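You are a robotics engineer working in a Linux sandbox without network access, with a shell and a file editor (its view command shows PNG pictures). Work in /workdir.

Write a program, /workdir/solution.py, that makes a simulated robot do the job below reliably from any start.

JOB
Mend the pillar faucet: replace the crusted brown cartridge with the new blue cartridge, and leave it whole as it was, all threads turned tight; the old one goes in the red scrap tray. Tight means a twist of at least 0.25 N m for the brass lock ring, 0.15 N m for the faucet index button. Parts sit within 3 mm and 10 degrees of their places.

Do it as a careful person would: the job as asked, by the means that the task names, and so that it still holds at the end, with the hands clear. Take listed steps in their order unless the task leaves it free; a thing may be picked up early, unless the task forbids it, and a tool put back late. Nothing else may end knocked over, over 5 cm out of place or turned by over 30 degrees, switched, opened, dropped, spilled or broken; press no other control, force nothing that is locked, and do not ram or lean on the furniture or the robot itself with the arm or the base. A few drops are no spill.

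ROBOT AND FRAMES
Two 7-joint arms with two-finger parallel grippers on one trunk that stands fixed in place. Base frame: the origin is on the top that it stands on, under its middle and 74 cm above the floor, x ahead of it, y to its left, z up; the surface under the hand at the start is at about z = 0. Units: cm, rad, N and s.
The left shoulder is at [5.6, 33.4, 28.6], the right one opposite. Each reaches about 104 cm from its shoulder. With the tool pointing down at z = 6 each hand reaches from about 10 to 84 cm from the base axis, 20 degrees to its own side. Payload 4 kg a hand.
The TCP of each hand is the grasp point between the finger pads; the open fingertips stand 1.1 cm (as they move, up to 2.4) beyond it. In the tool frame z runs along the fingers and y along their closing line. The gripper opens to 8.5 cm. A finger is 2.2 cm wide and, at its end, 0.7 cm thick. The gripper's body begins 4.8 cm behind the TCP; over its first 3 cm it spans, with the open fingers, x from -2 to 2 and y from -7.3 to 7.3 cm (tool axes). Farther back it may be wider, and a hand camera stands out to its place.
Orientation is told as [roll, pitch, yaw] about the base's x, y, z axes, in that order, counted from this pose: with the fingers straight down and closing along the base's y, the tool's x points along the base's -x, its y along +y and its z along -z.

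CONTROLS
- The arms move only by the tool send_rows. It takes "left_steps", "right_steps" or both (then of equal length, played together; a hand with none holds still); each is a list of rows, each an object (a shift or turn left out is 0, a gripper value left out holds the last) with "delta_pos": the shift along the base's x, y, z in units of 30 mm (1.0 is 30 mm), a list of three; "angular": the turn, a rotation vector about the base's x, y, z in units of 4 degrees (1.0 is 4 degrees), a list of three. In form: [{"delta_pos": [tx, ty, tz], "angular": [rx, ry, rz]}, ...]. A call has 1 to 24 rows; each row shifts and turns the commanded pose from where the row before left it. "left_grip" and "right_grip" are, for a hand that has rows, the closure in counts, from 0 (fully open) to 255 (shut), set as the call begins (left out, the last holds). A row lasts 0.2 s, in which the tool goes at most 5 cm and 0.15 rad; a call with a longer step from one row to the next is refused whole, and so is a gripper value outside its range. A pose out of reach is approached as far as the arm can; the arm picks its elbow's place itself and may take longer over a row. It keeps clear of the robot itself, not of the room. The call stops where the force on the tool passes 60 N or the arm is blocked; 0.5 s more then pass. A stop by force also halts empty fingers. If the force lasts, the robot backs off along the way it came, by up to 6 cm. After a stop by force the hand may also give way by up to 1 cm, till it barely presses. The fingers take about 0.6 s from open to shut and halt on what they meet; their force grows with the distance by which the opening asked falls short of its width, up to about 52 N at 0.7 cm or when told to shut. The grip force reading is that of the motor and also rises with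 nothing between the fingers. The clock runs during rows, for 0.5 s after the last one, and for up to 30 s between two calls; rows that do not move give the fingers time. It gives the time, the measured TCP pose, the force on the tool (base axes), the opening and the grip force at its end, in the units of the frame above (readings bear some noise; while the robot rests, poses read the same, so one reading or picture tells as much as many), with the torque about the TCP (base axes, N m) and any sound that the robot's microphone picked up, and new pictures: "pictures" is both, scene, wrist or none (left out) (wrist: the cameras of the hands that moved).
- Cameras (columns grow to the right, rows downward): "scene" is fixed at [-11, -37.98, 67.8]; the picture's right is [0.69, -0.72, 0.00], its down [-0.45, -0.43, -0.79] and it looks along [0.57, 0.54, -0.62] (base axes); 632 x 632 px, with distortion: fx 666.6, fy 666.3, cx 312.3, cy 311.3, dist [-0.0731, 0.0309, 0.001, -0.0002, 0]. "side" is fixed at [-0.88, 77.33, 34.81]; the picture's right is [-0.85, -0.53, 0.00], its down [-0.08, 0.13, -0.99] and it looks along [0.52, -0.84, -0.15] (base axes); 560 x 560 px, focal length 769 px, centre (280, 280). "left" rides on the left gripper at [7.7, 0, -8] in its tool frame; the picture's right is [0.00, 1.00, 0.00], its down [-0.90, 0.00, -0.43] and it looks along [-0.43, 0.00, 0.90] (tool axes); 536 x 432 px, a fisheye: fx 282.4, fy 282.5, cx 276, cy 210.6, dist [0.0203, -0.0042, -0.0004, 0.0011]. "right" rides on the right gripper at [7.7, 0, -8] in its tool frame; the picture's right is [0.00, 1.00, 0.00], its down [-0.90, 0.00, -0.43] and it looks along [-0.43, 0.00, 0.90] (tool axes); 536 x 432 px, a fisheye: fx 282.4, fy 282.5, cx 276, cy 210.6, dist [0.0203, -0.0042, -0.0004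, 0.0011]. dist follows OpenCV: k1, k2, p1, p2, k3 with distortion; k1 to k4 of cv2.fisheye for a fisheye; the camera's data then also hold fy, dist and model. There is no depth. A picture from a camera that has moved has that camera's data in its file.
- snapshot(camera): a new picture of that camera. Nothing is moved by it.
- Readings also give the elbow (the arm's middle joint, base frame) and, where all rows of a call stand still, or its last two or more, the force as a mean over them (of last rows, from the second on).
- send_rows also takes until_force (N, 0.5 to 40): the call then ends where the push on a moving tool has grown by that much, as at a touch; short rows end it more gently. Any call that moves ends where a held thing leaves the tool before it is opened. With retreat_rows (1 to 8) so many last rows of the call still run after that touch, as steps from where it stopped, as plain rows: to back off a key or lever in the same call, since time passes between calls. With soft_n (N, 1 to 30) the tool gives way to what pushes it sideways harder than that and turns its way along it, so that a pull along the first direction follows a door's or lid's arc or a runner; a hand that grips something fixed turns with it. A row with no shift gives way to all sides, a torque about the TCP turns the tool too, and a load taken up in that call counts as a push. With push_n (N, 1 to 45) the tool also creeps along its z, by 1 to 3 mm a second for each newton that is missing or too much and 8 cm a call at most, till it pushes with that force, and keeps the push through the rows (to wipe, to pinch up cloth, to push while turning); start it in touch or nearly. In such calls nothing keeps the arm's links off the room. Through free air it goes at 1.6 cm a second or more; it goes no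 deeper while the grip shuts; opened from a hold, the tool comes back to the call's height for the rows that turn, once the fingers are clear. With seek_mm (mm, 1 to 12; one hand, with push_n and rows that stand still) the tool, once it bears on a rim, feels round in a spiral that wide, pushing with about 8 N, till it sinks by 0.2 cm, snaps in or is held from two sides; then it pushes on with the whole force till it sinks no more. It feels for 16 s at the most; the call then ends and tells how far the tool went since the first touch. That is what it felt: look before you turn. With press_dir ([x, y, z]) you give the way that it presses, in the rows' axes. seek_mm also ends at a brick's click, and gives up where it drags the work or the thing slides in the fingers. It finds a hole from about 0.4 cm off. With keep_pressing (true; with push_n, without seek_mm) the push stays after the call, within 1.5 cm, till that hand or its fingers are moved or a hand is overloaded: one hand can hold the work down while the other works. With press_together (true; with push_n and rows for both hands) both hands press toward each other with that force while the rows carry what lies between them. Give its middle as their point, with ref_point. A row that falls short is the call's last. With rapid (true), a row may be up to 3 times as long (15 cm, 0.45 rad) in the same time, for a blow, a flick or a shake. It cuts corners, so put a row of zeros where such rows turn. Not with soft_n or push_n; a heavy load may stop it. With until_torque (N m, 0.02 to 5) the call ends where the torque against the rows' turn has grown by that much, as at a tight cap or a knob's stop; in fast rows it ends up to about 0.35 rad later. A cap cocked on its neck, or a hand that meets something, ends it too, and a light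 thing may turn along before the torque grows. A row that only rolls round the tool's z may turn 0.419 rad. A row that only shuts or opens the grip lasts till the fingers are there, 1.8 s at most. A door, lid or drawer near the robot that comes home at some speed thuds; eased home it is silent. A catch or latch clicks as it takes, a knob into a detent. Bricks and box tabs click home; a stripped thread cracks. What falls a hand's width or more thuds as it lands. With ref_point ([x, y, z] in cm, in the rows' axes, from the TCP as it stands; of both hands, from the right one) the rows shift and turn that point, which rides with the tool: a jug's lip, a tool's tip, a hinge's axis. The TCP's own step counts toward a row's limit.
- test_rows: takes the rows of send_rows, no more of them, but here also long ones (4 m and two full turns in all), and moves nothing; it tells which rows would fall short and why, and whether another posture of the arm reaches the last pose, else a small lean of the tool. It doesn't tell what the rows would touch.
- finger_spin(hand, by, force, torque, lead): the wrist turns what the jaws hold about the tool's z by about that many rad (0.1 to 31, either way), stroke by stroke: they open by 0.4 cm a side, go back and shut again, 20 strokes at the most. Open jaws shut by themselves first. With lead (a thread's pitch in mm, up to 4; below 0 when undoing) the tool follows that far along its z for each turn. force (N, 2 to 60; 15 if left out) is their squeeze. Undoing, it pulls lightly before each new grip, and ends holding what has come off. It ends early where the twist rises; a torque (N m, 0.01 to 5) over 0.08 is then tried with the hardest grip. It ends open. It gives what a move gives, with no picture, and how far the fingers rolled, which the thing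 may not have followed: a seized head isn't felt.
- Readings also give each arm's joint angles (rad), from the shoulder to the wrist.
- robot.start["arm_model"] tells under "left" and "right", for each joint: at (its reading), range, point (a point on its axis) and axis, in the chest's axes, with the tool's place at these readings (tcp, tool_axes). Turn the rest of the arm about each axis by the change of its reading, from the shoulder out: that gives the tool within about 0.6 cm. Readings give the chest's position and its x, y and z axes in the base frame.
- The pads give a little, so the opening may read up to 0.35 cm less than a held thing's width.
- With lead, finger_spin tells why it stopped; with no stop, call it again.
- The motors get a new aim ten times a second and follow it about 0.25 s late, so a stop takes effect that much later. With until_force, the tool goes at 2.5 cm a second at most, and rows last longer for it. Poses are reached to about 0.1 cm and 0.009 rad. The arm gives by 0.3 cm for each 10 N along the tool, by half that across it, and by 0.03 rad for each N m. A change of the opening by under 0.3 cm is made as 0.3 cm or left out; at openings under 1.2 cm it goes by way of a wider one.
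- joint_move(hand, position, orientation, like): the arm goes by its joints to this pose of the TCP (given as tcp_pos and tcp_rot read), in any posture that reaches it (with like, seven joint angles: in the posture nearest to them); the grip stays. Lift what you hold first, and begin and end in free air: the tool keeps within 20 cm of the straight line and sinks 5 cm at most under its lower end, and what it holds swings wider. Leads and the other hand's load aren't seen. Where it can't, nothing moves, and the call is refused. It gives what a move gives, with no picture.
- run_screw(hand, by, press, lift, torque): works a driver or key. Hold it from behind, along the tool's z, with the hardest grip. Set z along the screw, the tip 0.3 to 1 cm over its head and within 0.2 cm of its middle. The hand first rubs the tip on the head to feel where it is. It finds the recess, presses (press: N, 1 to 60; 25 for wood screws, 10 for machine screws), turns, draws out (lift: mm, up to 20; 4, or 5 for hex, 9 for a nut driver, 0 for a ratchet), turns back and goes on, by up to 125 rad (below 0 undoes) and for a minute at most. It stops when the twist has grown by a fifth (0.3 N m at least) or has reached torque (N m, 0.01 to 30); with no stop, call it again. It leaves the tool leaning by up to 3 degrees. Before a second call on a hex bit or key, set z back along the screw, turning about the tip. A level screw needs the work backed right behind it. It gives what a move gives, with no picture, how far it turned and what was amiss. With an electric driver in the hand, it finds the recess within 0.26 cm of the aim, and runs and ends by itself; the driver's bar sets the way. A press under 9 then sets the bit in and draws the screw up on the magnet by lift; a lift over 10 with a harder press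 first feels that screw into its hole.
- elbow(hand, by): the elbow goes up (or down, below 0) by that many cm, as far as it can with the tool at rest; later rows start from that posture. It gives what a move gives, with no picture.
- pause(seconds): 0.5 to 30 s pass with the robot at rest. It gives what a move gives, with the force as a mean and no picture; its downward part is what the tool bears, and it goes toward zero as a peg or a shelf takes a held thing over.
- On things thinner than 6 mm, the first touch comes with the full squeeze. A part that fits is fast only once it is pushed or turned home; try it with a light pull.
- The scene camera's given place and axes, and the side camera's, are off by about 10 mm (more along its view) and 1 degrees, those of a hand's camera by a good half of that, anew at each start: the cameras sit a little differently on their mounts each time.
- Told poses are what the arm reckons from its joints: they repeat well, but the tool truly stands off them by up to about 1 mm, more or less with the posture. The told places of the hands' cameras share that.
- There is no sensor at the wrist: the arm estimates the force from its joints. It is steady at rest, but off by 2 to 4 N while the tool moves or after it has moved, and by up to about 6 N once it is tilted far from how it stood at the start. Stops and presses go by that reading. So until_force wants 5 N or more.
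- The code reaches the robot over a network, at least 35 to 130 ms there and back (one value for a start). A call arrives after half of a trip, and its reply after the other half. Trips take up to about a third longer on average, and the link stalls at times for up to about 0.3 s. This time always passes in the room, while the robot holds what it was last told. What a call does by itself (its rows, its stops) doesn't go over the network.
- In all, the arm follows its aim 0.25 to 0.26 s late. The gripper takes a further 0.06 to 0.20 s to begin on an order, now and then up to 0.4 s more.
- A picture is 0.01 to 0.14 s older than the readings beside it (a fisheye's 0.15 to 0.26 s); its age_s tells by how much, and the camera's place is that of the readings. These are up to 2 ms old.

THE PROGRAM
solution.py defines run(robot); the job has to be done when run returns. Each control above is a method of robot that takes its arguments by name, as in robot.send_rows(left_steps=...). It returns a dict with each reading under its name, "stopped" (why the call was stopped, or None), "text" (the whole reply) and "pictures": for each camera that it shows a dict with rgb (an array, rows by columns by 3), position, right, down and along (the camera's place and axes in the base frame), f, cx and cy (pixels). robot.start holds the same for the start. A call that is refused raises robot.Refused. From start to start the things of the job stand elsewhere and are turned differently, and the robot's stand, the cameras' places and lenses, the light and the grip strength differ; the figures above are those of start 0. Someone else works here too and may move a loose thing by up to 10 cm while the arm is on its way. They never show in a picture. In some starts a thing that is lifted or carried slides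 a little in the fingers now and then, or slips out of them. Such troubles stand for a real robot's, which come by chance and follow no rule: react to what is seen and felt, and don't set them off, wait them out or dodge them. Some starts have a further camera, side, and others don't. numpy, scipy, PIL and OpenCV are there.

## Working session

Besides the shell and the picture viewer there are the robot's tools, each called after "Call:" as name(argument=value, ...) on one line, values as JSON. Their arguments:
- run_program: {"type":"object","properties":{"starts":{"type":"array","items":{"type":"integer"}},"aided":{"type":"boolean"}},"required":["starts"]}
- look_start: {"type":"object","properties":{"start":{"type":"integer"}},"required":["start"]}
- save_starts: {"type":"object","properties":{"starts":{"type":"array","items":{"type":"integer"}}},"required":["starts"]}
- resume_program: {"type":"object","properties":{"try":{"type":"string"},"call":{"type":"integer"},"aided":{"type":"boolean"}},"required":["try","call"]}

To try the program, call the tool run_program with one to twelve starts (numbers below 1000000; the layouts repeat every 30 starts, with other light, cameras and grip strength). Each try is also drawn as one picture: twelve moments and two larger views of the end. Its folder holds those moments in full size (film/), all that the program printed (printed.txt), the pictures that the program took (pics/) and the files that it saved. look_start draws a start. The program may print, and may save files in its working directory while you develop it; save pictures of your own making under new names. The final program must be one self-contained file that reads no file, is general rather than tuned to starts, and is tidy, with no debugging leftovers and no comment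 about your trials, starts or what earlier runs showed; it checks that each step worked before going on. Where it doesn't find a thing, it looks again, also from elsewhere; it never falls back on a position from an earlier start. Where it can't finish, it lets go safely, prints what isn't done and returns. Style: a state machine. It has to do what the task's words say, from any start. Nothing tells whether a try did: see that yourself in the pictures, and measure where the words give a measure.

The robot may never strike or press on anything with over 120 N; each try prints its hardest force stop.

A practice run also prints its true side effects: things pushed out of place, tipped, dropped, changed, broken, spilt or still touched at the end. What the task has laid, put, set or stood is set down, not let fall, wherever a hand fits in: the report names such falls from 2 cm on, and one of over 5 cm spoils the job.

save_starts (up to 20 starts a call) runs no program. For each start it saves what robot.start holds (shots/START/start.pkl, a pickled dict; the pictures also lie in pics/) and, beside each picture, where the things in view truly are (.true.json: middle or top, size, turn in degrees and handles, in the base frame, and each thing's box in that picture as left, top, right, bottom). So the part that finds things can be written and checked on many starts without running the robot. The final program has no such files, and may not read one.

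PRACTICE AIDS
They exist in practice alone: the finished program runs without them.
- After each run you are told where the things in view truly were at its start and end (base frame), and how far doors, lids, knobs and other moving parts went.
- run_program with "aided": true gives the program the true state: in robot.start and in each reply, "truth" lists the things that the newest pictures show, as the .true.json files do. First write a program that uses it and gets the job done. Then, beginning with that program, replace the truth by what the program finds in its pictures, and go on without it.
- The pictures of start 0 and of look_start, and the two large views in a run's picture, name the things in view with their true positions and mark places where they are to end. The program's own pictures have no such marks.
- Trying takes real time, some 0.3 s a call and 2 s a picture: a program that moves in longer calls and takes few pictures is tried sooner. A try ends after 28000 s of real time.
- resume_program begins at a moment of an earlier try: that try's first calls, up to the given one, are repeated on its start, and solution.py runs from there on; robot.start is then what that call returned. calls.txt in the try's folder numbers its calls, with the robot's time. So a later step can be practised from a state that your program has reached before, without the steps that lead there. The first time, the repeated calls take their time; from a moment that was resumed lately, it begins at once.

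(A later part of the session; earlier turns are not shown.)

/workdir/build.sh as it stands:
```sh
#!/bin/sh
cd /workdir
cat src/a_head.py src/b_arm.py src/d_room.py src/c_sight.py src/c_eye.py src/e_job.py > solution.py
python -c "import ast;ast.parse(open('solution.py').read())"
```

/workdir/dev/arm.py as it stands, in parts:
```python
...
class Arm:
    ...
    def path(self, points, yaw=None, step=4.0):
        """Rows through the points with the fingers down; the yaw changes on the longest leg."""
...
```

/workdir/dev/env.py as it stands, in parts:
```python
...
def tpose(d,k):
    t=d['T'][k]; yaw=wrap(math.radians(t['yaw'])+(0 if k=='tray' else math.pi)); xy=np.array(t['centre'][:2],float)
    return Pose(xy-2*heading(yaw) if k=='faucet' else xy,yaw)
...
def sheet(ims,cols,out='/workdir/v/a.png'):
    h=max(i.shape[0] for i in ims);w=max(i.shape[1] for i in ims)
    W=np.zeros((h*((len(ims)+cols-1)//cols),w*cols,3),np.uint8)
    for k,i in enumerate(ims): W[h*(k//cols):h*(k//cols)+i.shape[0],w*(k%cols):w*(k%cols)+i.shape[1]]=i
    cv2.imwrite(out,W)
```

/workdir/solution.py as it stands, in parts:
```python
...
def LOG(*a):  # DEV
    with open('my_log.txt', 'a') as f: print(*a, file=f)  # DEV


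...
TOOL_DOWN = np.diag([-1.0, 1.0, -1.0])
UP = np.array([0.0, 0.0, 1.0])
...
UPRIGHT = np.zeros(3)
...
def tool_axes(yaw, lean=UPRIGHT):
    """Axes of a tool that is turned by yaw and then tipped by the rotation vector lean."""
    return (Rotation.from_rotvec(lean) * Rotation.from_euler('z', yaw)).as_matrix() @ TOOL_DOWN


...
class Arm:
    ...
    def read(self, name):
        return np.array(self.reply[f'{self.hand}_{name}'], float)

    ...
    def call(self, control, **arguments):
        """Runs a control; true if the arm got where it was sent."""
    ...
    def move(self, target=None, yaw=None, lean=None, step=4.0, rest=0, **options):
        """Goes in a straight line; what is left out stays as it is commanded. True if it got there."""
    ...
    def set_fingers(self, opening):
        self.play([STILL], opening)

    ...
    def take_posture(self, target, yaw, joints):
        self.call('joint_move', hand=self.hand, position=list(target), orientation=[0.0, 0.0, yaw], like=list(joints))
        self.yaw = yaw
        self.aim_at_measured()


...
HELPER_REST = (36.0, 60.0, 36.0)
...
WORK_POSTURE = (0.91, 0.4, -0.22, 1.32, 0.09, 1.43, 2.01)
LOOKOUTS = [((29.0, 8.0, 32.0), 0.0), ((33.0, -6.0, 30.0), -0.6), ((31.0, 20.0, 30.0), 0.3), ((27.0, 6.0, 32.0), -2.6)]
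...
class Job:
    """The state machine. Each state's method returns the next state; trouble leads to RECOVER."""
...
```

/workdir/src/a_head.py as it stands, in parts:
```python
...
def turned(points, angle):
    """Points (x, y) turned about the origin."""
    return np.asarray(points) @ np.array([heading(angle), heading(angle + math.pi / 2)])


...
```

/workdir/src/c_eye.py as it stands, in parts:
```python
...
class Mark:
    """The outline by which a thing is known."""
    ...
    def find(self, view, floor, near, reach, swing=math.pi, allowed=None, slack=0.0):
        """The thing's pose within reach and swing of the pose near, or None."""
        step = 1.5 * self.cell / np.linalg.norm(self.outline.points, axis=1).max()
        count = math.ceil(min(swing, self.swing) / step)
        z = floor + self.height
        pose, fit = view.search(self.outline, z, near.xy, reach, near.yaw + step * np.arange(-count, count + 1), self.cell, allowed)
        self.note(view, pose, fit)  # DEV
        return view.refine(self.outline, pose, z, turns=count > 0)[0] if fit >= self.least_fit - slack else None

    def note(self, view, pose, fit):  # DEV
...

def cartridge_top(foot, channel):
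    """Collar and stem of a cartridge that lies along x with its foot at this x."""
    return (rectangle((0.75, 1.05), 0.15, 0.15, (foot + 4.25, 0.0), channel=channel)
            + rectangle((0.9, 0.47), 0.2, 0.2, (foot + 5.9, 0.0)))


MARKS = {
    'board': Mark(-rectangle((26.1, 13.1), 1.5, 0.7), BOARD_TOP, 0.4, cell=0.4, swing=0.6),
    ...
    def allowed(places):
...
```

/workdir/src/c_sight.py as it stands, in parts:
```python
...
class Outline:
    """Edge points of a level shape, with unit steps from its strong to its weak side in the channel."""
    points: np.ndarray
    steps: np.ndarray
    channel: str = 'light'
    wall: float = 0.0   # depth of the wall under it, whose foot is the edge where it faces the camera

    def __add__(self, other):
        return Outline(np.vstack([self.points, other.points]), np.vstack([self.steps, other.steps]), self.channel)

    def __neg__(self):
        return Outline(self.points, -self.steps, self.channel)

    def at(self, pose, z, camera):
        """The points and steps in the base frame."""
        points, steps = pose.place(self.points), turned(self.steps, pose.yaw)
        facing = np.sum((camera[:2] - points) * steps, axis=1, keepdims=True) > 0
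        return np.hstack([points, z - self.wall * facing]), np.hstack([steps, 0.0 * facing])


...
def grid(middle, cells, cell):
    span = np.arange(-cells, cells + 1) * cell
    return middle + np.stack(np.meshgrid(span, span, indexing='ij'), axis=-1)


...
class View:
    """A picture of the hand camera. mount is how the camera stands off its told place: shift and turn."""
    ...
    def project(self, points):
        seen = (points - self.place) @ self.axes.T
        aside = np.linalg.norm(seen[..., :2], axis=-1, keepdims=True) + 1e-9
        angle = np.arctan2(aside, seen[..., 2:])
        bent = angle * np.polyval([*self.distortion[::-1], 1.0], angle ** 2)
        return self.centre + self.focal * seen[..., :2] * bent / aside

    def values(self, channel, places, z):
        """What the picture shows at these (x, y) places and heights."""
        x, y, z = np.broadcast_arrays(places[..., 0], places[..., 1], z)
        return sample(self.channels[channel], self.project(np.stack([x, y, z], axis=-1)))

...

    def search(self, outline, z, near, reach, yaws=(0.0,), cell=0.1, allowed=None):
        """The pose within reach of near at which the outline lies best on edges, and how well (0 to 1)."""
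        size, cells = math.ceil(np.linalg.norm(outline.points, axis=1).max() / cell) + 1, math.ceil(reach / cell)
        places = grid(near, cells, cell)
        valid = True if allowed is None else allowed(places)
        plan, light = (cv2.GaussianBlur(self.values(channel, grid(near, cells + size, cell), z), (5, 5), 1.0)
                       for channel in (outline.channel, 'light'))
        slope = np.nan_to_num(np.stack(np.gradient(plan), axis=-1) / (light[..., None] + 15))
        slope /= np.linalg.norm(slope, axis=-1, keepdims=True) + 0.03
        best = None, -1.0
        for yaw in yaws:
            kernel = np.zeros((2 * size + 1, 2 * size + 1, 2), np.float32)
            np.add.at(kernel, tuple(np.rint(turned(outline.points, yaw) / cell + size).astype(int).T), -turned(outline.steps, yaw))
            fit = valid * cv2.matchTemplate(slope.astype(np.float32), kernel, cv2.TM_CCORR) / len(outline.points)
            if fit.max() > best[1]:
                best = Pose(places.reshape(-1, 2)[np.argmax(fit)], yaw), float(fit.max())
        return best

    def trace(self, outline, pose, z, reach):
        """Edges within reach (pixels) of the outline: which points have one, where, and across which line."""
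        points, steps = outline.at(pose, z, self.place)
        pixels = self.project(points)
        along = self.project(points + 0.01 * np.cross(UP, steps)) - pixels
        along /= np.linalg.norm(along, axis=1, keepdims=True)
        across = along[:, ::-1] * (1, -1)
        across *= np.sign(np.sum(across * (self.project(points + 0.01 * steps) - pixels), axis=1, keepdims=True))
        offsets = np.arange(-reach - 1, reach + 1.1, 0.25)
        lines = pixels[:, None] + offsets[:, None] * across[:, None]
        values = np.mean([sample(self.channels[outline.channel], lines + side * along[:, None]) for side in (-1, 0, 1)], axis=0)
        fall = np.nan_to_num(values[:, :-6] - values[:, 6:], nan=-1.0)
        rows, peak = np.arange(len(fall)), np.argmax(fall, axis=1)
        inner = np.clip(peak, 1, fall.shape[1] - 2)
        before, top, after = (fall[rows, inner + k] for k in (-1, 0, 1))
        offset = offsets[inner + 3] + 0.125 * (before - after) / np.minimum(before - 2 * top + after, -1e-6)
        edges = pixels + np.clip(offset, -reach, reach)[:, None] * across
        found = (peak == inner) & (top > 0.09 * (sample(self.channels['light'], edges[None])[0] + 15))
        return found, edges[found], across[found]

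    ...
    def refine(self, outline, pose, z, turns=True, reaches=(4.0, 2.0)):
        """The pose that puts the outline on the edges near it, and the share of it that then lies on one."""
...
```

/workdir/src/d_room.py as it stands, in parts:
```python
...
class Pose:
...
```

```bash
cd /workdir && ls runs | tail -30 && cat dev/droptest.py && cat dev/t13.py && cat dev/ik.py && cat dev/env.py dev/data.py dev/pm.py
```

```text
020_start2
020_start20
020_start3
020_start7
020_start8
021_start11
021_start22
021_start3
021_start8
022_start11
023_start11
023_start15
023_start20
023_start23
023_start37
023_start38
023_start4
023_start40
023_start48
023_start49
023_start56
023_start59
024_start22
024_start23
024_start35
024_start44
024_start46
024_start50
024_start57
024_start59


class DropJob(Job):
    def let_fall(self, goal):
        arm = self.arm
        rng = np.random.default_rng(int(abs(arm.pos[0] * 1000 + arm.reply['time'] * 100)))
        arm.reach(at(arm.aim, TRAVEL_HEIGHT))
        start = arm.aim; goal = at(goal, TRAVEL_HEIGHT); L = distance(start, goal)
        f = rng.uniform(2.0, L) / L
        if self.name == 'new': f = rng.uniform(0, L - 3.5) / L
        arm.move(start + f * (goal - start))
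        LOG('DROP', self.name, round(f * L, 1), round(L, 1), np.round(self.bench.faucet.local(arm.pos[:2]), 1))
        arm.move(arm.aim + (goal - start) / L * min(4.0, (1 - f) * L + 1), opening=self.part.opening, rest=3)
        arm.rest()
        r = arm.robot.snapshot(camera='right')
        t = [t for t in r['truth'] if t['name'].endswith({'old': 'brown cartridge', 'new': 'blue cartridge'}.get(self.name, self.part.label))]
        if not t:
            arm.reach(at(arm.aim, 30)); r = arm.robot.snapshot(camera='right')
            t = [t for t in r['truth'] if t['name'].endswith({'old': 'brown cartridge', 'new': 'blue cartridge'}.get(self.name, self.part.label))]
        if t:
            c = np.array(t[0]['centre']); LOG('FELL', self.name, c, t[0]['tilt'], np.round(self.bench.faucet.local(c[:2]), 1))
            self.eye.tag = 'fell_' + self.name
            try:
                for turn in (0.9, -1.2):
                    yaw = free_yaw(c) + turn
                    arm.reach(at(c[:2] + 4.0 * heading(yaw), TRAVEL_HEIGHT), yaw, opening=8.5); self.eye.look()
            except Trouble as t:
                LOG('X', t)
            self.bench.loose[self.name] = Pose(c[:2])

    def put_away(self):
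        if self.name == 'new': return Job.put_away(self)
        self.let_fall(self.bench.tray_spot() if self.name == 'old' else self.bench.free_spot(self.name, ALL_YAWS))
        return self.next_part()

    def place(self):
        self.let_fall(self.bench.faucet.xy)
        return State.RECOVER

    def recover(self):
        self.arm.set_fingers(8.5); self.eye.tag = 'end'
        for _ in self.lookouts(): pass


def run(robot):
    try:
        DropJob(robot).run()
    except Exception as e:
        LOG(traceback.format_exc()); print('CRASH', repr(e))
from env import *
import env
L=[]; env.LOG=lambda *a: L.append(' '.join(map(str,a)))
for k in MARKS: object.__setattr__(MARKS[k],'least_fit',0.0)
def bench(d):
    b=Bench(); b.faucet=tpose(d,'faucet'); b.board=tpose(d,'board'); b.board.yaw=np.pi/2+wrap(b.board.yaw-np.pi/2,np.pi); b.tray=tpose(d,'tray')
    for k in PARTS:
        if k in d['T'] and distance(tpose(d,k).xy,b.faucet.xy)>2: b.loose[k]=tpose(d,k)
    return b
fit=lambda: float(L[-1].split('fit')[1][:5])
if __name__=='__main__':
  for k in sys.argv[1].split(','):
    for r in sorted(glob.glob('runs/024_*')):
        ds=run(r,'*_fell_'+k); es=run(r,'*_end')
        if len(ds)<2 or k not in ds[0]['T']: continue
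        b=bench(es[0]); t=tpose(ds[0],k); o=f"{r[-2:]} {k} {ds[0]['T'][k]['tilt']:3d} fl{b.floor(t.xy)}"
        for look in ('fallen '+k,k):
            ps=[];fs=[]
            for d in ds: ps.append(find_part(View(d,d['mount']),b,look,t,3.0)); fs.append(fit())
            o+=f" | {look[:3]} {fs[0]:.2f} {fs[1]:.2f} d{distance(ps[0].xy,ps[1].xy):.2f} e{distance(ps[0].xy,t.xy):.1f}"
        look='fallen '+k if ds[0]['T'][k]['tilt']>10 else k; o+=' | wide'
        for d in es[:4]:
            v=View(d,d['mount']); p=find_part(v,b,look,Pose(v.place[:2]),30.); o+=f" {fit():.2f}{'+' if distance(p.xy,t.xy)<3.2 else '-'}"
        print(o)
import pickle,numpy as np
from scipy.spatial.transform import Rotation as R
from scipy.optimize import least_squares
S=pickle.load(open('/workdir/shots/0/start.pkl','rb'))
def fk(hand,q):
    m=S['arm_model'][hand]; Rm=np.eye(3); t=np.zeros(3); pts=[]
    for a,p,x,qq in zip(m['at'],m['point'],m['axis'],q):
        p=np.array(p); pts.append(Rm@p+t); r=R.from_rotvec(np.array(x)/np.linalg.norm(x)*(qq-a)).as_matrix()
        t=t+Rm@(p-r@p); Rm=Rm@r
    o=np.array([0,0,28.6])
    return Rm@np.array(m['tcp'])+t+o, Rm@np.array(m['tool_axes']).T, np.array(pts)+o
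def ik(hand,p,axes,q0,extra=lambda q,pts:[]):
    rg=np.array(S['arm_model'][hand]['range'])
    def f(q):
        t,A,pts=fk(hand,q); return np.concatenate([t-p,30*R.from_matrix(A@axes.T).as_rotvec(),extra(q,pts),0.01*(q-q0)])
    r=least_squares(f,np.clip(q0,rg[:,0]+1e-3,rg[:,1]-1e-3),bounds=(rg[:,0],rg[:,1])); return r.x,np.abs(r.fun[:6]).max()
if __name__=='__main__':
    for yaw in (0,-1.0,-1.5):
        A=R.from_euler('z',yaw).as_matrix()@np.diag([-1.,1,-1])
        q,e=ik('left',np.array([36,60,36.]),A,np.array([-1.6,.8,-1.2,1.4,.7,1.7,2.5]),lambda q,p:[0.1*(p[3][0]-8)])
        print(yaw,np.round(q,2),e,np.round(fk('left',q)[2][3]))
    for s in range(30):
        d=pickle.load(open(f'/workdir/shots/{s}/start.pkl','rb')); print(s,np.round(d['left_joint angles'],1),np.round(d['left_tcp_pos']),end=' | ') if s%3==2 else 0
import sys,os; sys.path.insert(0,'/workdir/dev')
from data import *
src=''.join(open('/workdir/src/'+f).read() for f in ('a_head.py','b_arm.py','d_room.py','c_sight.py','c_eye.py') if os.path.exists('/workdir/src/'+f))
exec(compile(src,'sol','exec'))
LOG=lambda *a: None
def tpose(d,k):
    t=d['T'][k]; yaw=wrap(math.radians(t['yaw'])+(0 if k=='tray' else math.pi)); xy=np.array(t['centre'][:2],float)
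    return Pose(xy-2*heading(yaw) if k=='faucet' else xy,yaw)
def draw(d,v,items,sc=2,crop=None):
    im=cv2.resize(np.ascontiguousarray(d['rgb'][:,:,::-1]),None,fx=sc,fy=sc,interpolation=cv2.INTER_CUBIC)
    for pts,col in items:
        for p in pts:
            if np.all(np.isfinite(p)) and np.abs(p).max()<2000: cv2.circle(im,tuple(np.rint(((p+0.5)*sc-0.5)*16).astype(int).tolist()),16,col,-1,cv2.LINE_AA,4)
    if crop: im=im[crop[1]*sc:crop[3]*sc,crop[0]*sc:crop[2]*sc].copy()
    cv2.putText(im,d['file'].split('start')[-1].replace('my_','')[:-4],(3,14),0,0.45,(0,255,255),1)
    return im
def sheet(ims,cols,out='/workdir/v/a.png'):
    h=max(i.shape[0] for i in ims);w=max(i.shape[1] for i in ims)
    W=np.zeros((h*((len(ims)+cols-1)//cols),w*cols,3),np.uint8)
    for k,i in enumerate(ims): W[h*(k//cols):h*(k//cols)+i.shape[0],w*(k%cols):w*(k%cols)+i.shape[1]]=i
    cv2.imwrite(out,W)
import pickle,glob,sys,numpy as np,re,math,os
NAMES = {'button': 'faucet index button', 'handle': 'cross handle', 'shroud': 'faucet bell shroud', 'ring': 'brass lock ring',
         'old': 'crusted brown cartridge', 'new': 'new blue cartridge', 'tray': 'red scrap tray', 'board': 'grey work board',
         'faucet': 'pillar faucet on its stone block'}
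def truths(tr): return {k:t for k,n in NAMES.items() for t in (tr or []) if t['name']==n and 'centre' in t}
def load(f):
    d=pickle.load(open(f,'rb')); d['T']=truths(d.get('truth')); d['file']=f; d['tag']=re.sub(r'.*my_(\d+_)?','',f)[:-4]; return d
def run(r,pat='*'): return [load(f) for f in sorted(glob.glob(f'{r}/my_{pat}.pkl'))]
import sys,cv2,numpy as np,pickle
# usage: pm.py out cols scale [crop=x0,y0,x1,y1] files(pkl)...
out,cols,sc=sys.argv[1],int(sys.argv[2]),float(sys.argv[3]); fs=sys.argv[4:]
crop=None
if fs[0].startswith('crop='): crop=list(map(int,fs[0][5:].split(','))); fs=fs[1:]
ims=[]
for f in fs:
    im=np.ascontiguousarray(pickle.load(open(f,'rb'))['rgb'][:,:,::-1])
    if crop: im=im[crop[1]:crop[3],crop[0]:crop[2]]
    im=cv2.resize(im,None,fx=sc,fy=sc,interpolation=cv2.INTER_CUBIC if sc>1 else cv2.INTER_AREA)
    cv2.putText(im,f.split('start')[-1].replace('my_','')[-30:-4],(3,14),0,0.45,(0,255,255),1)
    ims.append(im)
h=max(i.shape[0] for i in ims);w=max(i.shape[1] for i in ims)
W=np.zeros((h*((len(ims)+cols-1)//cols),w*cols,3),np.uint8)
for k,i in enumerate(ims): W[h*(k//cols):h*(k//cols)+i.shape[0],w*(k%cols):w*(k%cols)+i.shape[1]]=i
cv2.imwrite(out,W)
```

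```bash
cd /workdir && for r in runs/024_*; do echo $r; grep -E "^(DROP|FELL)" $r/my_log.txt | grep FELL | cut -c1-70 | tr '\n' ';'; echo; done; ls runs/024_start22 | head -50; head -5 runs/024_start22/calls.txt
```

```text
runs/024_start22
FELL button [34.5 -8.4  1.5] 0 [-6.6 -9.3];FELL handle [35.  15.5  1.7] 0 [17.2 -6.8];FELL shroud [ 36.7 -16.    2.3] 0 [-13.8 -12.3];FELL ring [27.6 -6.6  3.9] 180 [-5.5 -2.2];FELL old [ 24.3 -21.5   3.4] 79 [-20.6  -0.6];FELL new [17.2  8.5  2.3] 90 [ 8.3 10.1];
runs/024_start23
FELL button [41.9 -5.7  1.5] 0 [-11.2  -9.4];FELL handle [26.3 20.1  1.7] 180 [14.9  5.7];FELL shroud [35.6 23.3  2.3] 0 [17.9 -3.7];FELL ring [ 41.7 -13.3   1.7] 0 [-18.7  -9.1];FELL old [  7.1 -13.    1.5] 90 [-17.7  25.5];FELL new [21.2 22.   4.8] 0 [17.  10.8];
runs/024_start35
FELL button [28.5  4.   3.7] 0 [-0.3  5. ];FELL handle [41.  18.2  1.7] 0 [  8.4 -11.8];FELL shroud [36.4 25.5  2.3] 180 [ 16.9 -10.2];FELL ring [39.7 -5.3  1.7] 0 [-13.   -2.1];FELL old [21.9  3.4  2.3] 90 [ 1.6 11.3];FELL new [22.6 21.2  2.3] 90 [17.9  4.2];
runs/024_start44
FELL button [ 24.9 -11.1   1.5] 180 [-2.2  9.7];FELL handle [36.1 -0.3  3.9] 0 [ 8.6 -1.6];FELL shroud [34.4  5.   2.3] 0 [13.9  0.1];FELL ring [ 38.8 -18.6   1.7] 0 [-9.6 -4.3];FELL old [ 33.2 -25.    3.4] 79 [-16.    1.3];FELL new [27.8 18.5  2.3] 90 [27.5  6.8];
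runs/024_start46
FELL button [50.1  6.5  0.7] 0 [ -3.6 -20.9];FELL handle [41.  16.2  1.7] 0 [  5.8 -11.6];FELL shroud [48.3  2.6  1.5] 180 [ -7.6 -19.2];FELL ring [43.4  8.   1.7] 180 [ -2.2 -14.3];FELL old [28.8  4.1  7. ] 0 [-6.4  0.3];FELL new [29.9 25.5  2.3] 90 [15.  -0.3];
runs/024_start50
FELL button [35.3 -0.5  1.5] 0 [-10.2  -2.9];FELL handle [12.  24.   1.5] 157 [21.2  9.5];FELL shroud [ 5.1 11.   2.5] 90 [11.7 20.8];FELL ring [25.1 21.4  1.7] 180 [14.  -1.7];FELL old [ 29.5 -10.9   3.4] 79 [-17.7   6.3];FELL new [22.3  8.5  7. ] 0 [3.  5.7];
runs/024_start57
FELL button [37.5 -6.   1.5] 0 [ -9.7 -11.4];FELL handle [30.1 23.8  1.7] 180 [19.3 -1.3];FELL shroud [39.  21.4  2.3] 0 [ 17.7 -10.3];FELL ring [28.5 -1.   3.9] 0 [-5.2 -2.1];FELL old [ 27.6 -12.5   5.2] 0 [-16.7  -2.3];FELL new [21.6 21.3  2.3] 90 [16.4  6.9];
runs/024_start59
FELL button [24.5 11.8  1.5] 0 [ 0.8 11.5];FELL handle [25.2  5.3  1.7] 0 [-5.7 10.9];FELL shroud [42.5 -2.5  2.3] 0 [-13.9  -6.2];FELL ring [24.5 19.1  1.7] 0 [ 8.4 11.3];FELL old [25.5 -3.4  3.1] 83 [-14.1  10.7];FELL new [24.8 15.3  2.3] 90 [ 4.6 11. ];
calls.txt
film
film.png
my_000_survey_button.pkl
my_001_survey_button.pkl
my_002_survey_button.pkl
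my_003_survey_button.pkl
my_004_survey_button.pkl
my_005_take_off_button.pkl
my_006_fell_button.pkl
my_007_fell_button.pkl
my_008_take_off_handle.pkl
my_009_fell_handle.pkl
my_010_fell_handle.pkl
my_011_take_off_shroud.pkl
my_012_fell_shroud.pkl
my_013_fell_shroud.pkl
my_014_take_off_ring.pkl
my_015_fell_ring.pkl
my_016_fell_ring.pkl
my_017_take_off_old.pkl
my_018_fell_old.pkl
my_019_fell_old.pkl
my_020_pick_new.pkl
my_021_pick_new.pkl
my_022_pick_new.pkl
my_023_pick_new.pkl
my_024_pick_new.pkl
my_025_pick_new.pkl
my_026_pick_new.pkl
my_027_fell_new.pkl
my_028_fell_new.pkl
my_029_end.pkl
my_030_end.pkl
my_031_end.pkl
my_032_end.pkl
my_log.txt
pics
printed.txt
solution.py
1 4.6 s send_rows
2 9.1 s joint_move
3 9.9 s send_rows
4 10.6 s send_rows
5 11.8 s send_rows
```

```bash
cd /workdir && python dev/pm.py v/a.png 4 0.75 $(for r in runs/024_*; do ls $r/my_*_end.pkl | head -1; done)
```

```text
(no output)
```

View /workdir/v/a.png

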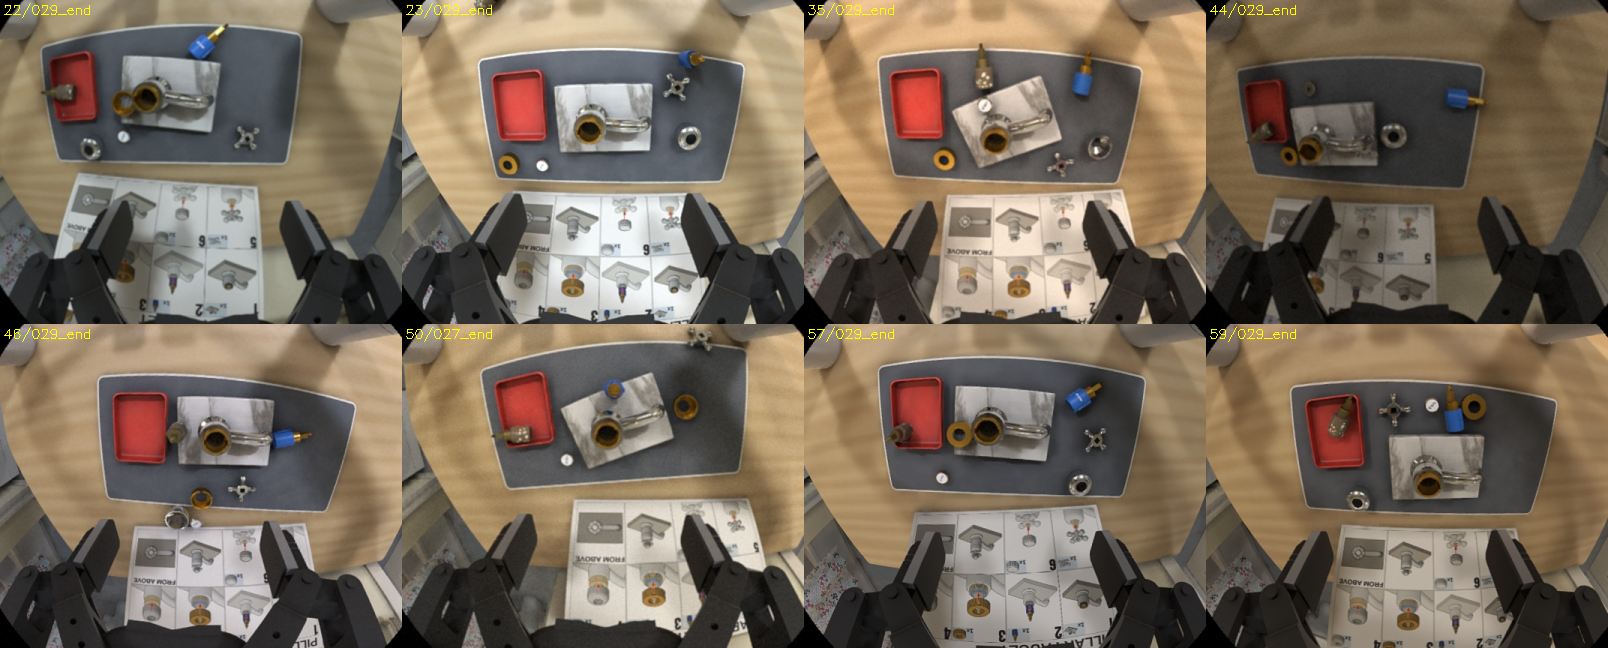

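```bash
cd /workdir && cat > dev/meet.py <<'EOF'


def run(robot):
    try:
        job = Job(robot); arm, helper = job.arm, job.helper
        helper.move(HELPER_REST)
        arm.take_posture(*LOOKOUTS[0], WORK_POSTURE)
        P = np.array([40.0, 8.0, 38.0])
        def jm(a, p, yaw, lean, like=None):
            rot = Rotation.from_matrix(tool_axes(yaw, np.array(lean)) @ TOOL_DOWN).as_euler('xyz')
            kw = dict(like=list(like)) if like is not None else {}
            a.call('joint_move', hand=a.hand, position=list(map(float, p)), orientation=list(map(float, rot)), **kw)
            a.aim, a.aim_axes = np.array(p, float), tool_axes(yaw, np.array(lean)); a.yaw, a.lean = yaw, np.array(lean)
            LOG('  joints', a.read('joint angles'))
        Y = np.array([0, 1.0, 0])
        arm.move(P - 10 * Y, 0.0, np.array([math.pi / 2, 0, 0]), opening=2.55); LOG('  joints', arm.read('joint angles'))
        jm(helper, P + 12 * Y, 1.5 * math.pi, (-math.pi / 2, 0, 0))
        helper.set_fingers(4.4)
        arm.move(P, rest=2)
        for d in (8, 6, 5, 4, 3.1, 2.75):
            helper.move(P + d * Y, step=1.0, rest=2)
            if d == 4:
                for c in ('scene', 'left', 'right'): robot.snapshot(camera=c)
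                helper.set_fingers(2.55); helper.set_fingers(6.0); arm.set_fingers(4.4)
        for c in ('scene', 'left', 'right'): robot.snapshot(camera=c)
        helper.move(P + 12 * Y)
        arm.move(P, -math.pi / 2, UPRIGHT, opening=3.0); LOG('  joints', arm.read('joint angles'))
        helper.set_fingers(4.0)
        for d in (8, 6, 4.35):
            helper.move(P + d * Y - 1.1 * UP, step=1.0, rest=2)
        for c in ('scene', 'left', 'right'): robot.snapshot(camera=c)
        helper.move(P + 12 * Y)
        arm.move((33, -20, 30), 0.0)
        helper.move((35, 15, 25), 1.5 * math.pi, UPRIGHT); LOG('  joints', helper.read('joint angles'))
        helper.move((35, 15, 25), 0.5 * math.pi, UPRIGHT); LOG('  joints', helper.read('joint angles'))
    except Exception as e:
        LOG(traceback.format_exc()); print('CRASH', repr(e))
EOF
./build.sh && cat dev/meet.py >> solution.py
```

```text
(no output)
```

Call:
run_program(starts=[3], aided=true)

```text
start 3: the program ran to its end; ended at 59 s after 34 calls; force stops 0; side effects: none; picture: runs/025_start3/film.png
truly, at the start (base frame, cm): pillar faucet on its stone block middle [32.9, 11.3, 5.4], turned -115.0 degrees; new blue cartridge middle [23.4, 26.8, 4.8], turned 47.0 degrees; cross handle middle [32.0, 9.5, 12.8], turned -115.0 degrees; faucet bell shroud middle [32.0, 9.5, 10.3], turned -115.0 degrees; faucet index button middle [32.0, 9.5, 14.4], turned -115.0 degrees; red scrap tray top [26.5, -4.9, 1.2], turned -95.0 degrees; faucet leaflet middle [61.2, 15.4, 13.3], turned -88.0 degrees; grey work board middle [31.5, 11.8, 0.4], turned -95.0 degrees; red scrap tray middle [26.5, -4.9, 2.0], turned -95.0 degrees; left sliding door middle [80.0, 17.0, 29.5], slid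 to 51.9 (shut 0.0, open 51.9)
truly, at the end (base frame, cm): pillar faucet on its stone block middle [32.9, 11.3, 5.4], turned -115.0 degrees; new blue cartridge middle [23.4, 26.8, 4.8], turned 47.0 degrees; cross handle middle [32.0, 9.5, 12.8], turned -115.0 degrees; faucet bell shroud middle [32.0, 9.5, 10.3], turned -115.0 degrees; faucet index button middle [32.0, 9.5, 14.4], turned -115.0 degrees; red scrap tray top [26.5, -4.9, 1.2], turned -95.0 degrees; grey work board middle [31.5, 11.8, 0.4], turned -95.0 degrees; faucet leaflet middle [61.2, 15.4, 13.3], turned -88.0 degrees; red scrap tray middle [26.5, -4.9, 2.0], turned -95.0 degrees
truly, parts that move: left sliding door slides from 0 (shut) to 519 (open) mm: 519 at the start, 519 to 519 on the way, 519 at the end
```

```bash
cd /workdir && cut -c1-210 runs/025_start3/my_log.txt | sed 's/ F=.* w=/ w=/; s/ gf=.* e=/ e=/'; ls runs/025_start3/pics; cat runs/025_start3/printed.txt
```

```text
[3.3] l n=10 d=[-3.36 36.15 6.41] w=0.00 o=None: p=[36.09 59.87 35.98] rot=[0.0 0.0 0.0] w=8.52 e=[8 66 54]
[5.3] r joint_move: p=[28.92 8.06 31.97] rot=[-0.002 0.0 -0.002] w=8.52 e=[16 -20 67]
[9.6] r n=12 d=[11.08 -10.06 6.03] w=0.00 o=2.55: p=[40.0 -2.09 38.0] rot=[1.576 -0.003 -0.002] w=2.52 e=[34 -64 37]
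  joints [-0.81   1.395 -1.712  2.157 -0.159  0.208  3.075]
[21.3] l joint_move: p=[39.96 20.03 38.02] rot=[1.773 -1.569 2.941] w=8.52 e=[21 52 63]
  joints [-0.885  0.621 -0.557  2.028 -1.058  1.55  -0.635]
[22.5] l n=1 d=[0.0 0.0 0.0] w=0.00 o=4.4: p=[39.96 20.03 38.02] rot=[1.71 -1.567 3.004] w=4.37 e=[21 52 63]
[24.1] r n=5 d=[0.0 10.0 0.0] w=-0.00 o=None: p=[40.02 7.93 38.02] rot=[1.574 -0.001 0.0] w=2.52 e=[41 -54 37]
[25.9] l n=6 d=[0.0 -4.0 0.0] w=0.00 o=None: p=[39.99 15.96 38.03] rot=[1.687 -1.569 3.028] w=4.37 e=[22 51 63]
[27.3] l n=4 d=[0.0 -2.0 0.0] w=0.00 o=None: p=[39.96 13.99 37.99] rot=[1.681 -1.569 3.035] w=4.37 e=[22 50 64]
[28.4] l n=3 d=[0.0 -1.0 0.0] w=0.00 o=None: p=[40.01 13.01 37.98] rot=[1.64 -1.569 3.075] w=4.37 e=[23 49 64]
[29.6] l n=3 d=[0.0 -1.0 0.0] w=0.00 o=None: p=[39.98 11.98 38.0] rot=[1.689 -1.569 3.026] w=4.37 e=[23 49 64]
[31.1] l n=1 d=[0.0 0.0 0.0] w=0.00 o=2.55: p=[39.98 11.99 38.0] rot=[1.651 -1.569 3.063] w=2.57 e=[23 49 64]
[32.3] l n=1 d=[0.0 0.0 0.0] w=0.00 o=6.0: p=[39.98 11.99 38.0] rot=[1.646 -1.569 3.07] w=5.95 e=[23 49 64]
[33.3] r n=1 d=[0.0 0.0 0.0] w=0.00 o=4.4: p=[40.0 7.92 38.02] rot=[1.574 -0.001 0.0] w=4.32 e=[41 -54 37]
[34.5] l n=3 d=[0.0 -0.9 0.0] w=0.00 o=None: p=[39.97 11.05 37.95] rot=[1.668 -1.569 3.047] w=5.95 e=[23 49 64]
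[35.7] l n=3 d=[0.0 -0.35 0.0] w=0.00 o=None: p=[39.99 10.78 37.96] rot=[1.663 -1.569 3.053] w=5.95 e=[23 49 64]
[37.2] l n=3 d=[0.0 9.25 0.0] w=0.00 o=None: p=[39.97 20.04 38.02] rot=[1.393 -1.569 -2.958] w=5.95 e=[21 52 63]
[42.4] r n=23 d=[-0.0 0.0 0.0] w=-1.00 o=3.0: p=[40.01 7.95 37.93] rot=[0.002 0.0 -1.572] w=2.93 e=[25 -19 64]
  joints [ 0.66   0.597 -0.504  0.862  0.281  1.735  0.529]
[43.6] l n=1 d=[0.0 0.0 0.0] w=0.00 o=4.0: p=[39.97 19.99 38.01] rot=[1.726 -1.567 2.989] w=3.96 e=[21 52 63]
[45.6] l n=7 d=[0.0 -4.0 -1.1] w=0.00 o=None: p=[39.96 15.93 36.94] rot=[1.686 -1.569 3.028] w=3.96 e=[22 51 63]
[47.0] l n=4 d=[0.0 -2.0 -0.0] w=0.00 o=None: p=[39.95 13.98 36.91] rot=[1.57 -1.567 -3.14] w=3.96 e=[23 50 63]
[48.3] l n=4 d=[0.0 -1.65 -0.0] w=0.00 o=None: p=[39.98 12.29 36.9] rot=[1.597 -1.569 3.117] w=3.96 e=[24 50 63]
[49.6] l n=2 d=[0.0 7.65 1.1] w=0.00 o=None: p=[39.97 19.98 38.02] rot=[-0.213 -1.571 -1.356] w=3.96 e=[21 52 63]
[52.7] r n=12 d=[-7.0 -28.0 -8.0] w=1.57 o=None: p=[33.09 -20.02 29.87] rot=[0.007 -0.002 0.005] w=2.93 e=[7 -35 71]
[55.7] l n=12 d=[-5.0 -5.0 -13.0] w=-0.00 o=None: p=[34.99 14.95 25.07] rot=[0.003 0.002 -1.571] w=3.96 e=[13 32 70]
  joints [ 0.152  0.175 -0.469  1.881  0.091  1.105 -2.227]
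[58.9] l n=8 d=[-0.0 0.0 0.0] w=-3.14 o=None: p=[34.99 14.93 25.07] rot=[0.0 0.002 1.569] w=3.96 e=[30 46 61]
  joints [-0.44   0.717 -1.663  1.868  0.726  1.407  0.175]
000_left.json
000_left.png
000_right.json
000_right.png
000_scene.json
000_scene.png
000_side.json
000_side.png
014_scene.json
014_scene.png
015_left.json
015_left.png
016_right.json
016_right.png
023_scene.json
023_scene.png
024_left.json
024_left.png
025_right.json
025_right.png
034_scene.json
034_scene.png
035_left.json
035_left.png
036_right.json
036_right.png
```

```bash
cd /workdir && cat > dev/pp.py <<'EOF'
import sys,cv2,numpy as np
out,cols,h=sys.argv[1],int(sys.argv[2]),int(sys.argv[3]); ims=[]
for f in sys.argv[4:]:
    im=cv2.imread(f); im=cv2.resize(im,(round(im.shape[1]*h/im.shape[0]),h),interpolation=cv2.INTER_AREA); cv2.putText(im,f.split('/')[-1][:-4],(3,14),0,0.45,(0,255,255),1); ims.append(im)
w=max(i.shape[1] for i in ims); W=np.zeros((h*((len(ims)+cols-1)//cols),w*cols,3),np.uint8)
for k,i in enumerate(ims): W[h*(k//cols):h*(k//cols)+h,w*(k%cols):w*(k%cols)+i.shape[1]]=i
cv2.imwrite(out,W)
EOF
P=runs/025_start3/pics; python dev/pp.py v/a.png 3 400 $P/014_scene.png $P/015_left.png $P/016_right.png $P/034_scene.png $P/035_left.png $P/036_right.png
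```

```text
(no output)
```

View /workdir/v/a.png

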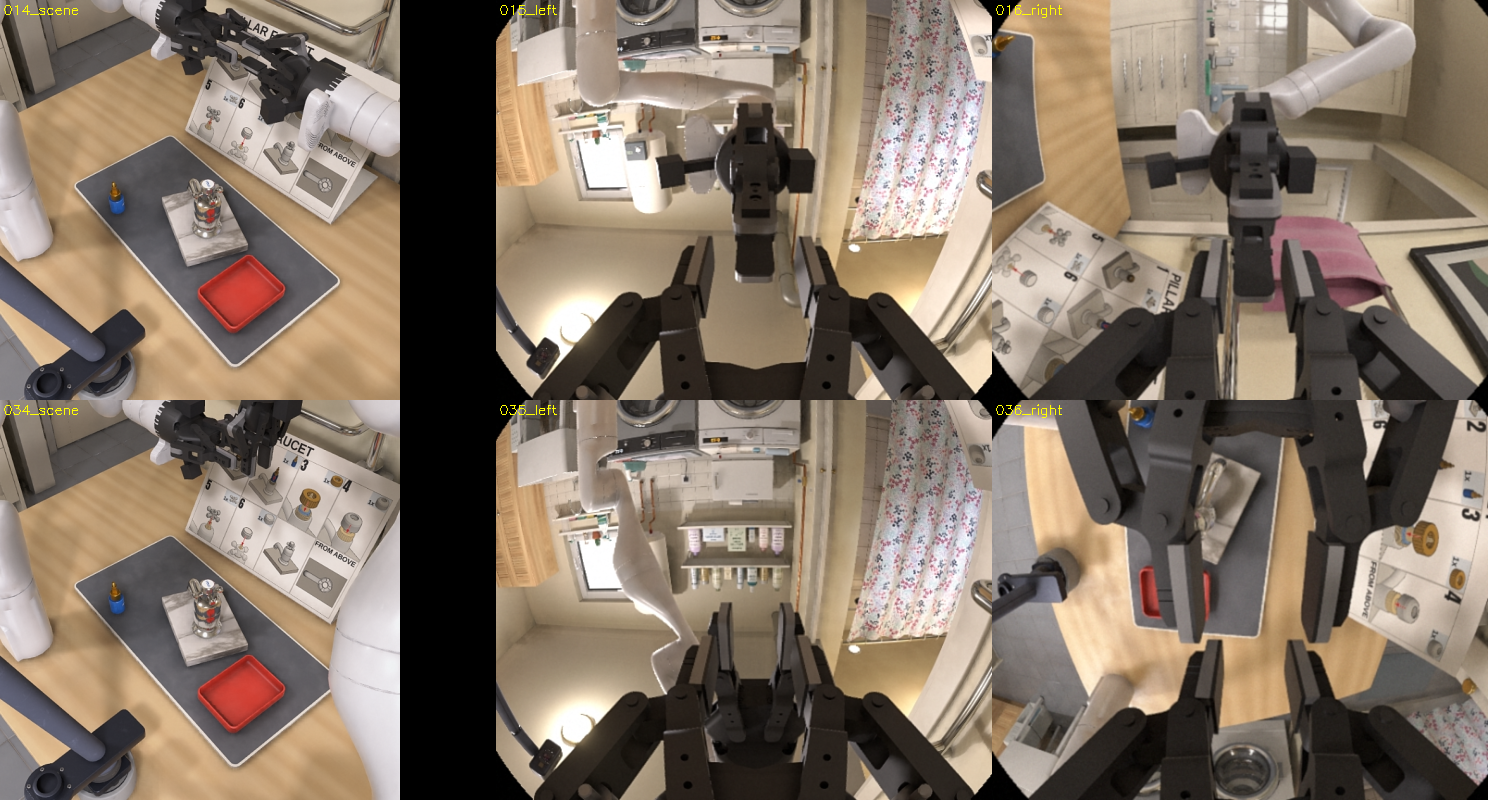

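```bash
cd /workdir && cat > dev/t14.py <<'EOF'
from env import *
ims=[]
for k in ('old',):
  for r in sorted(glob.glob('runs/024_*')):
    for d in run(r,'*_fell_'+k)+run(r,'*_end')[:1]:
        if k not in d['T']: continue
        v=View(d,d['mount']); t=tpose(d,k); z=d['T'][k]['centre'][2]
        P=grid(t.xy,70,0.1); px=v.project(np.dstack([P,np.full(P.shape[:2],z)])).astype(np.float32)
        im=cv2.remap(np.ascontiguousarray(d['rgb'][:,:,::-1]),px,None,cv2.INTER_CUBIC); im=cv2.resize(im,None,fx=1.4,fy=1.4)
        cv2.putText(im,r[-2:],(3,14),0,0.45,(0,255,255),1); ims.append(im)
sheet(ims,8)
EOF
cd dev && python - <<'EOF'
import os; os.chdir('/workdir'); exec(open('dev/t14.py').read().replace('from env import *','import sys; sys.path.insert(0,"dev")\nfrom env import *'))
EOF
```

```text
(no output)
```

View /workdir/v/a.png

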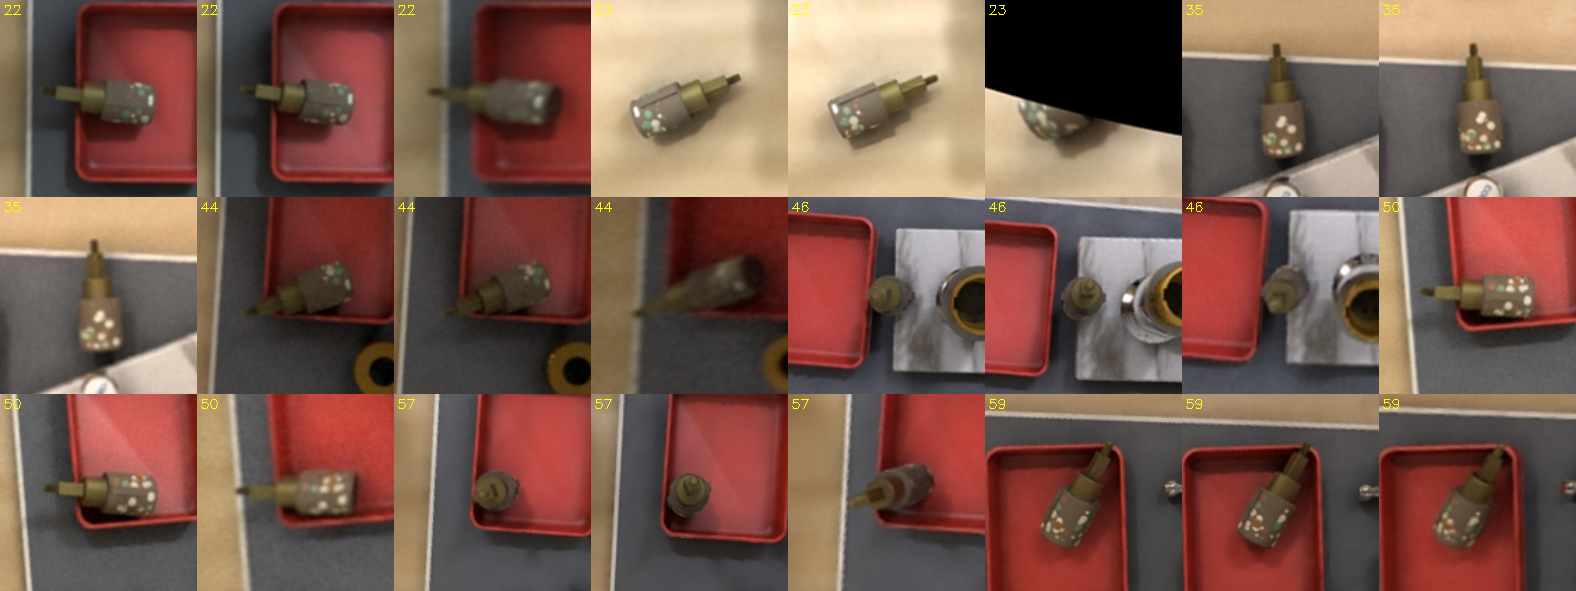

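```bash
cd /workdir && python - <<'EOF'
import re
s=open('src/c_sight.py').read()
old=s[s.index("    def search(self"):s.index("    def trace(self")]
new='''    def search(self, outline, z, near, reach, yaws=(0.0,), cell=0.1, allowed=None):
        """The pose within reach of near at which the outline lies best on edges, and how well (0 to 1)."""
        size, cells = math.ceil(np.linalg.norm(outline.points, axis=1).max() / cell) + 1, math.ceil(reach / cell)
        places = grid(near, cells, cell)
        valid = True if allowed is None else allowed(places)
        # Slopes are complex numbers; squared, they no longer tell which side of an edge is the strong one.
        channels, power = ((outline.channel,), 1) if outline.channel else (('light', 'red', 'blue'), 2)
        light, *plans = (cv2.GaussianBlur(self.values(channel, grid(near, cells + size, cell), z), (5, 5), 1.0)
                         for channel in ('light', *channels))
        slope = np.nan_to_num(sum((np.stack(np.gradient(plan), axis=-1) @ (1, 1j) / (light + 15)) ** power for plan in plans))
        slope /= np.abs(slope) + 0.03 ** power
        best = None, -1.0
        for yaw in yaws:
            kernel = np.zeros((2 * size + 1, 2 * size + 1), complex)
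            np.add.at(kernel, tuple(np.rint(turned(outline.points, yaw) / cell + size).astype(int).T),
                      (-turned(outline.steps, yaw) @ (1, 1j)) ** power / len(outline.points))
            fit = valid * cv2.matchTemplate(*(np.dstack([a.real, a.imag]).astype(np.float32) for a in (slope, kernel)), cv2.TM_CCORR)
            if fit.max() > best[1]:
                best = Pose(places.reshape(-1, 2)[np.argmax(fit)], yaw), float(fit.max())
        return best

'''
s=s.replace(old,new)
s=s.replace('''    channel: str = 'light'
''','''    channel: str = 'light'  # empty: any change of colour
''')
open('src/c_sight.py','w').write(s)
s=open('src/c_eye.py').read()
s=s.replace("""        return view.refine(self.outline, pose, z, turns=count > 0)[0] if fit >= self.least_fit - slack else None
""","""        if fit < self.least_fit - slack:
            return None
        return view.refine(self.outline, pose, z, turns=count > 0)[0] if self.outline.channel else pose
""")
old=s[s.index("def cartridge_top("):s.index("MARKS = {")]
new='''def lying_cartridge():
    """The flanks and shoulders of a cartridge that lies along x, with its body's middle at the origin."""
    points, steps = [], []
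    for start, end, radius in ((-1.5, 1.6, 1.55), (1.9, 3.1, 1.05), (3.4, 4.9, 0.52), (5.2, 6.0, 0.28)):
        for side in (-1, 1):
            points += [(x, side * radius) for x in np.arange(start, end + 0.01, 0.15)]
            steps += [(0.0, side)] * (len(points) - len(steps))
    for x, ys in ((1.75, (1.2, 1.35)), (3.25, (0.65, 0.8)), (-1.85, (0.15, 0.45, 0.75, 1.05)), (6.15, (0.1,))):
        points += [(x, side * y) for y in ys for side in (-1, 1)]
        steps += [(np.sign(x), 0.0)] * (len(points) - len(steps))
    return Outline(np.array(points), np.array(steps, float), channel='')


'''
s=s.replace(old,new)
s=re.sub(r"    'fallen old': .*\n","    'fallen old': Mark(lying_cartridge(), 1.5, 0.5, cell=0.15, swing=math.pi),\n",s)
s=re.sub(r"    'fallen new': .*\n","    'fallen new': Mark(lying_cartridge(), 1.5, 0.5, cell=0.15, swing=math.pi),\n",s)
open('src/c_eye.py','w').write(s)
EOF
time PYTHONPATH=dev python dev/t13.py old,new
```

```text
Traceback (most recent call last):
  File "/workdir/dev/t13.py", line 1, in <module>
    from env import *
  File "/workdir/dev/env.py", line 4, in <module>
    exec(compile(src,'sol','exec'))
    ~~~~^^^^^^^^^^^^^^^^^^^^^^^^^^^
  File "sol", line 10, in <module>
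    im=cv2.resize(np.ascontiguousarray(d['rgb'][:,:,::-1]),None,fx=sc,fy=sc,interpolation=cv2.INTER_CUBIC)
    ^^^^^^
ModuleNotFoundError: No module named 'cv2'

real	0m0.097s
user	0m0.148s
sys	0m0.012s
```

```bash
cd /workdir && time python dev/t13.py old,new
```

```text
22 old  79 fl1.2 | fal 0.75 0.67 d0.30 e2.0 | old 0.58 0.60 d0.61 e0.2 | wide 0.70+ 0.72+ 0.64- 0.63+
23 old  90 fl0.0 | fal 0.60 0.63 d0.21 e2.2 | old 0.40 0.37 d0.54 e0.8 | wide 0.61- 0.58- 0.67- 0.64-
35 old  90 fl0.8 | fal 0.78 0.78 d0.15 e2.1 | old 0.29 0.29 d0.40 e0.7 | wide 0.75+ 0.73+ 0.72+ 0.66-
44 old  79 fl1.2 | fal 0.64 0.54 d3.61 e2.1 | old 0.65 0.63 d0.77 e0.4 | wide 0.65- 0.63+ 0.75- 0.68-
46 old   0 fl2.8 | fal 0.55 0.57 d0.34 e0.3 | old 0.68 0.61 d0.18 e0.3 | wide 0.53+ 0.61- 0.62+ 0.62+
50 old  79 fl1.2 | fal 0.76 0.70 d0.30 e1.9 | old 0.58 0.60 d0.74 e0.2 | wide 0.66+ 0.70+ 0.66+ 0.67-
57 old   0 fl1.2 | fal 0.59 0.53 d0.30 e1.1 | old 0.78 0.79 d0.09 e0.1 | wide 0.64+ 0.65+ 0.57- 0.63-
59 old  83 fl1.2 | fal 0.67 0.67 d0.15 e2.1 | old 0.60 0.62 d0.86 e0.9 | wide 0.71- 0.71+ 0.73- 0.68-
22 new  90 fl0.8 | fal 0.78 0.78 d0.15 e2.1 | new 0.76 0.66 d0.72 e0.8 | wide 0.68+ 0.34- 0.64+ 0.66+
23 new   0 fl0.8 | fal 0.45 0.44 d0.47 e0.3 | new 0.92 0.91 d0.08 e0.1 | wide 0.79+ -0.00- 0.89+ 0.71+
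35 new  90 fl0.8 | fal 0.81 0.78 d0.21 e2.0 | new 0.73 0.68 d0.71 e0.8 | wide 0.80+ 0.00- 0.83+ 0.66+
44 new  90 fl0.8 | fal 0.83 0.81 d0.00 e2.1 | new 0.74 0.72 d0.73 e0.8 | wide 0.70+ 0.56+ 0.76+ 0.71+
46 new  90 fl0.8 | fal 0.83 0.82 d0.15 e2.0 | new 0.70 0.69 d0.77 e0.9 | wide 0.72+ 0.59+ 0.76+ 0.68+
50 new   0 fl2.8 | fal 0.47 0.41 d1.06 e1.3 | new 0.92 0.92 d0.04 e0.1 | wide 0.90+ 0.32+ 0.84+ 0.84+
57 new  90 fl0.8 | fal 0.82 0.80 d0.15 e2.0 | new 0.75 0.71 d0.98 e1.0 | wide 0.73+ -0.00- 0.79+ 0.70+
59 new  90 fl0.8 | fal 0.79 0.77 d0.00 e2.0 | new 0.70 0.64 d0.88 e0.8 | wide 0.82+ 0.40+ 0.78+ 0.68+sol:513: RuntimeWarning: invalid value encountered in divide

real	3m9.402s
user	3m8.541s
sys	0m1.231s
```

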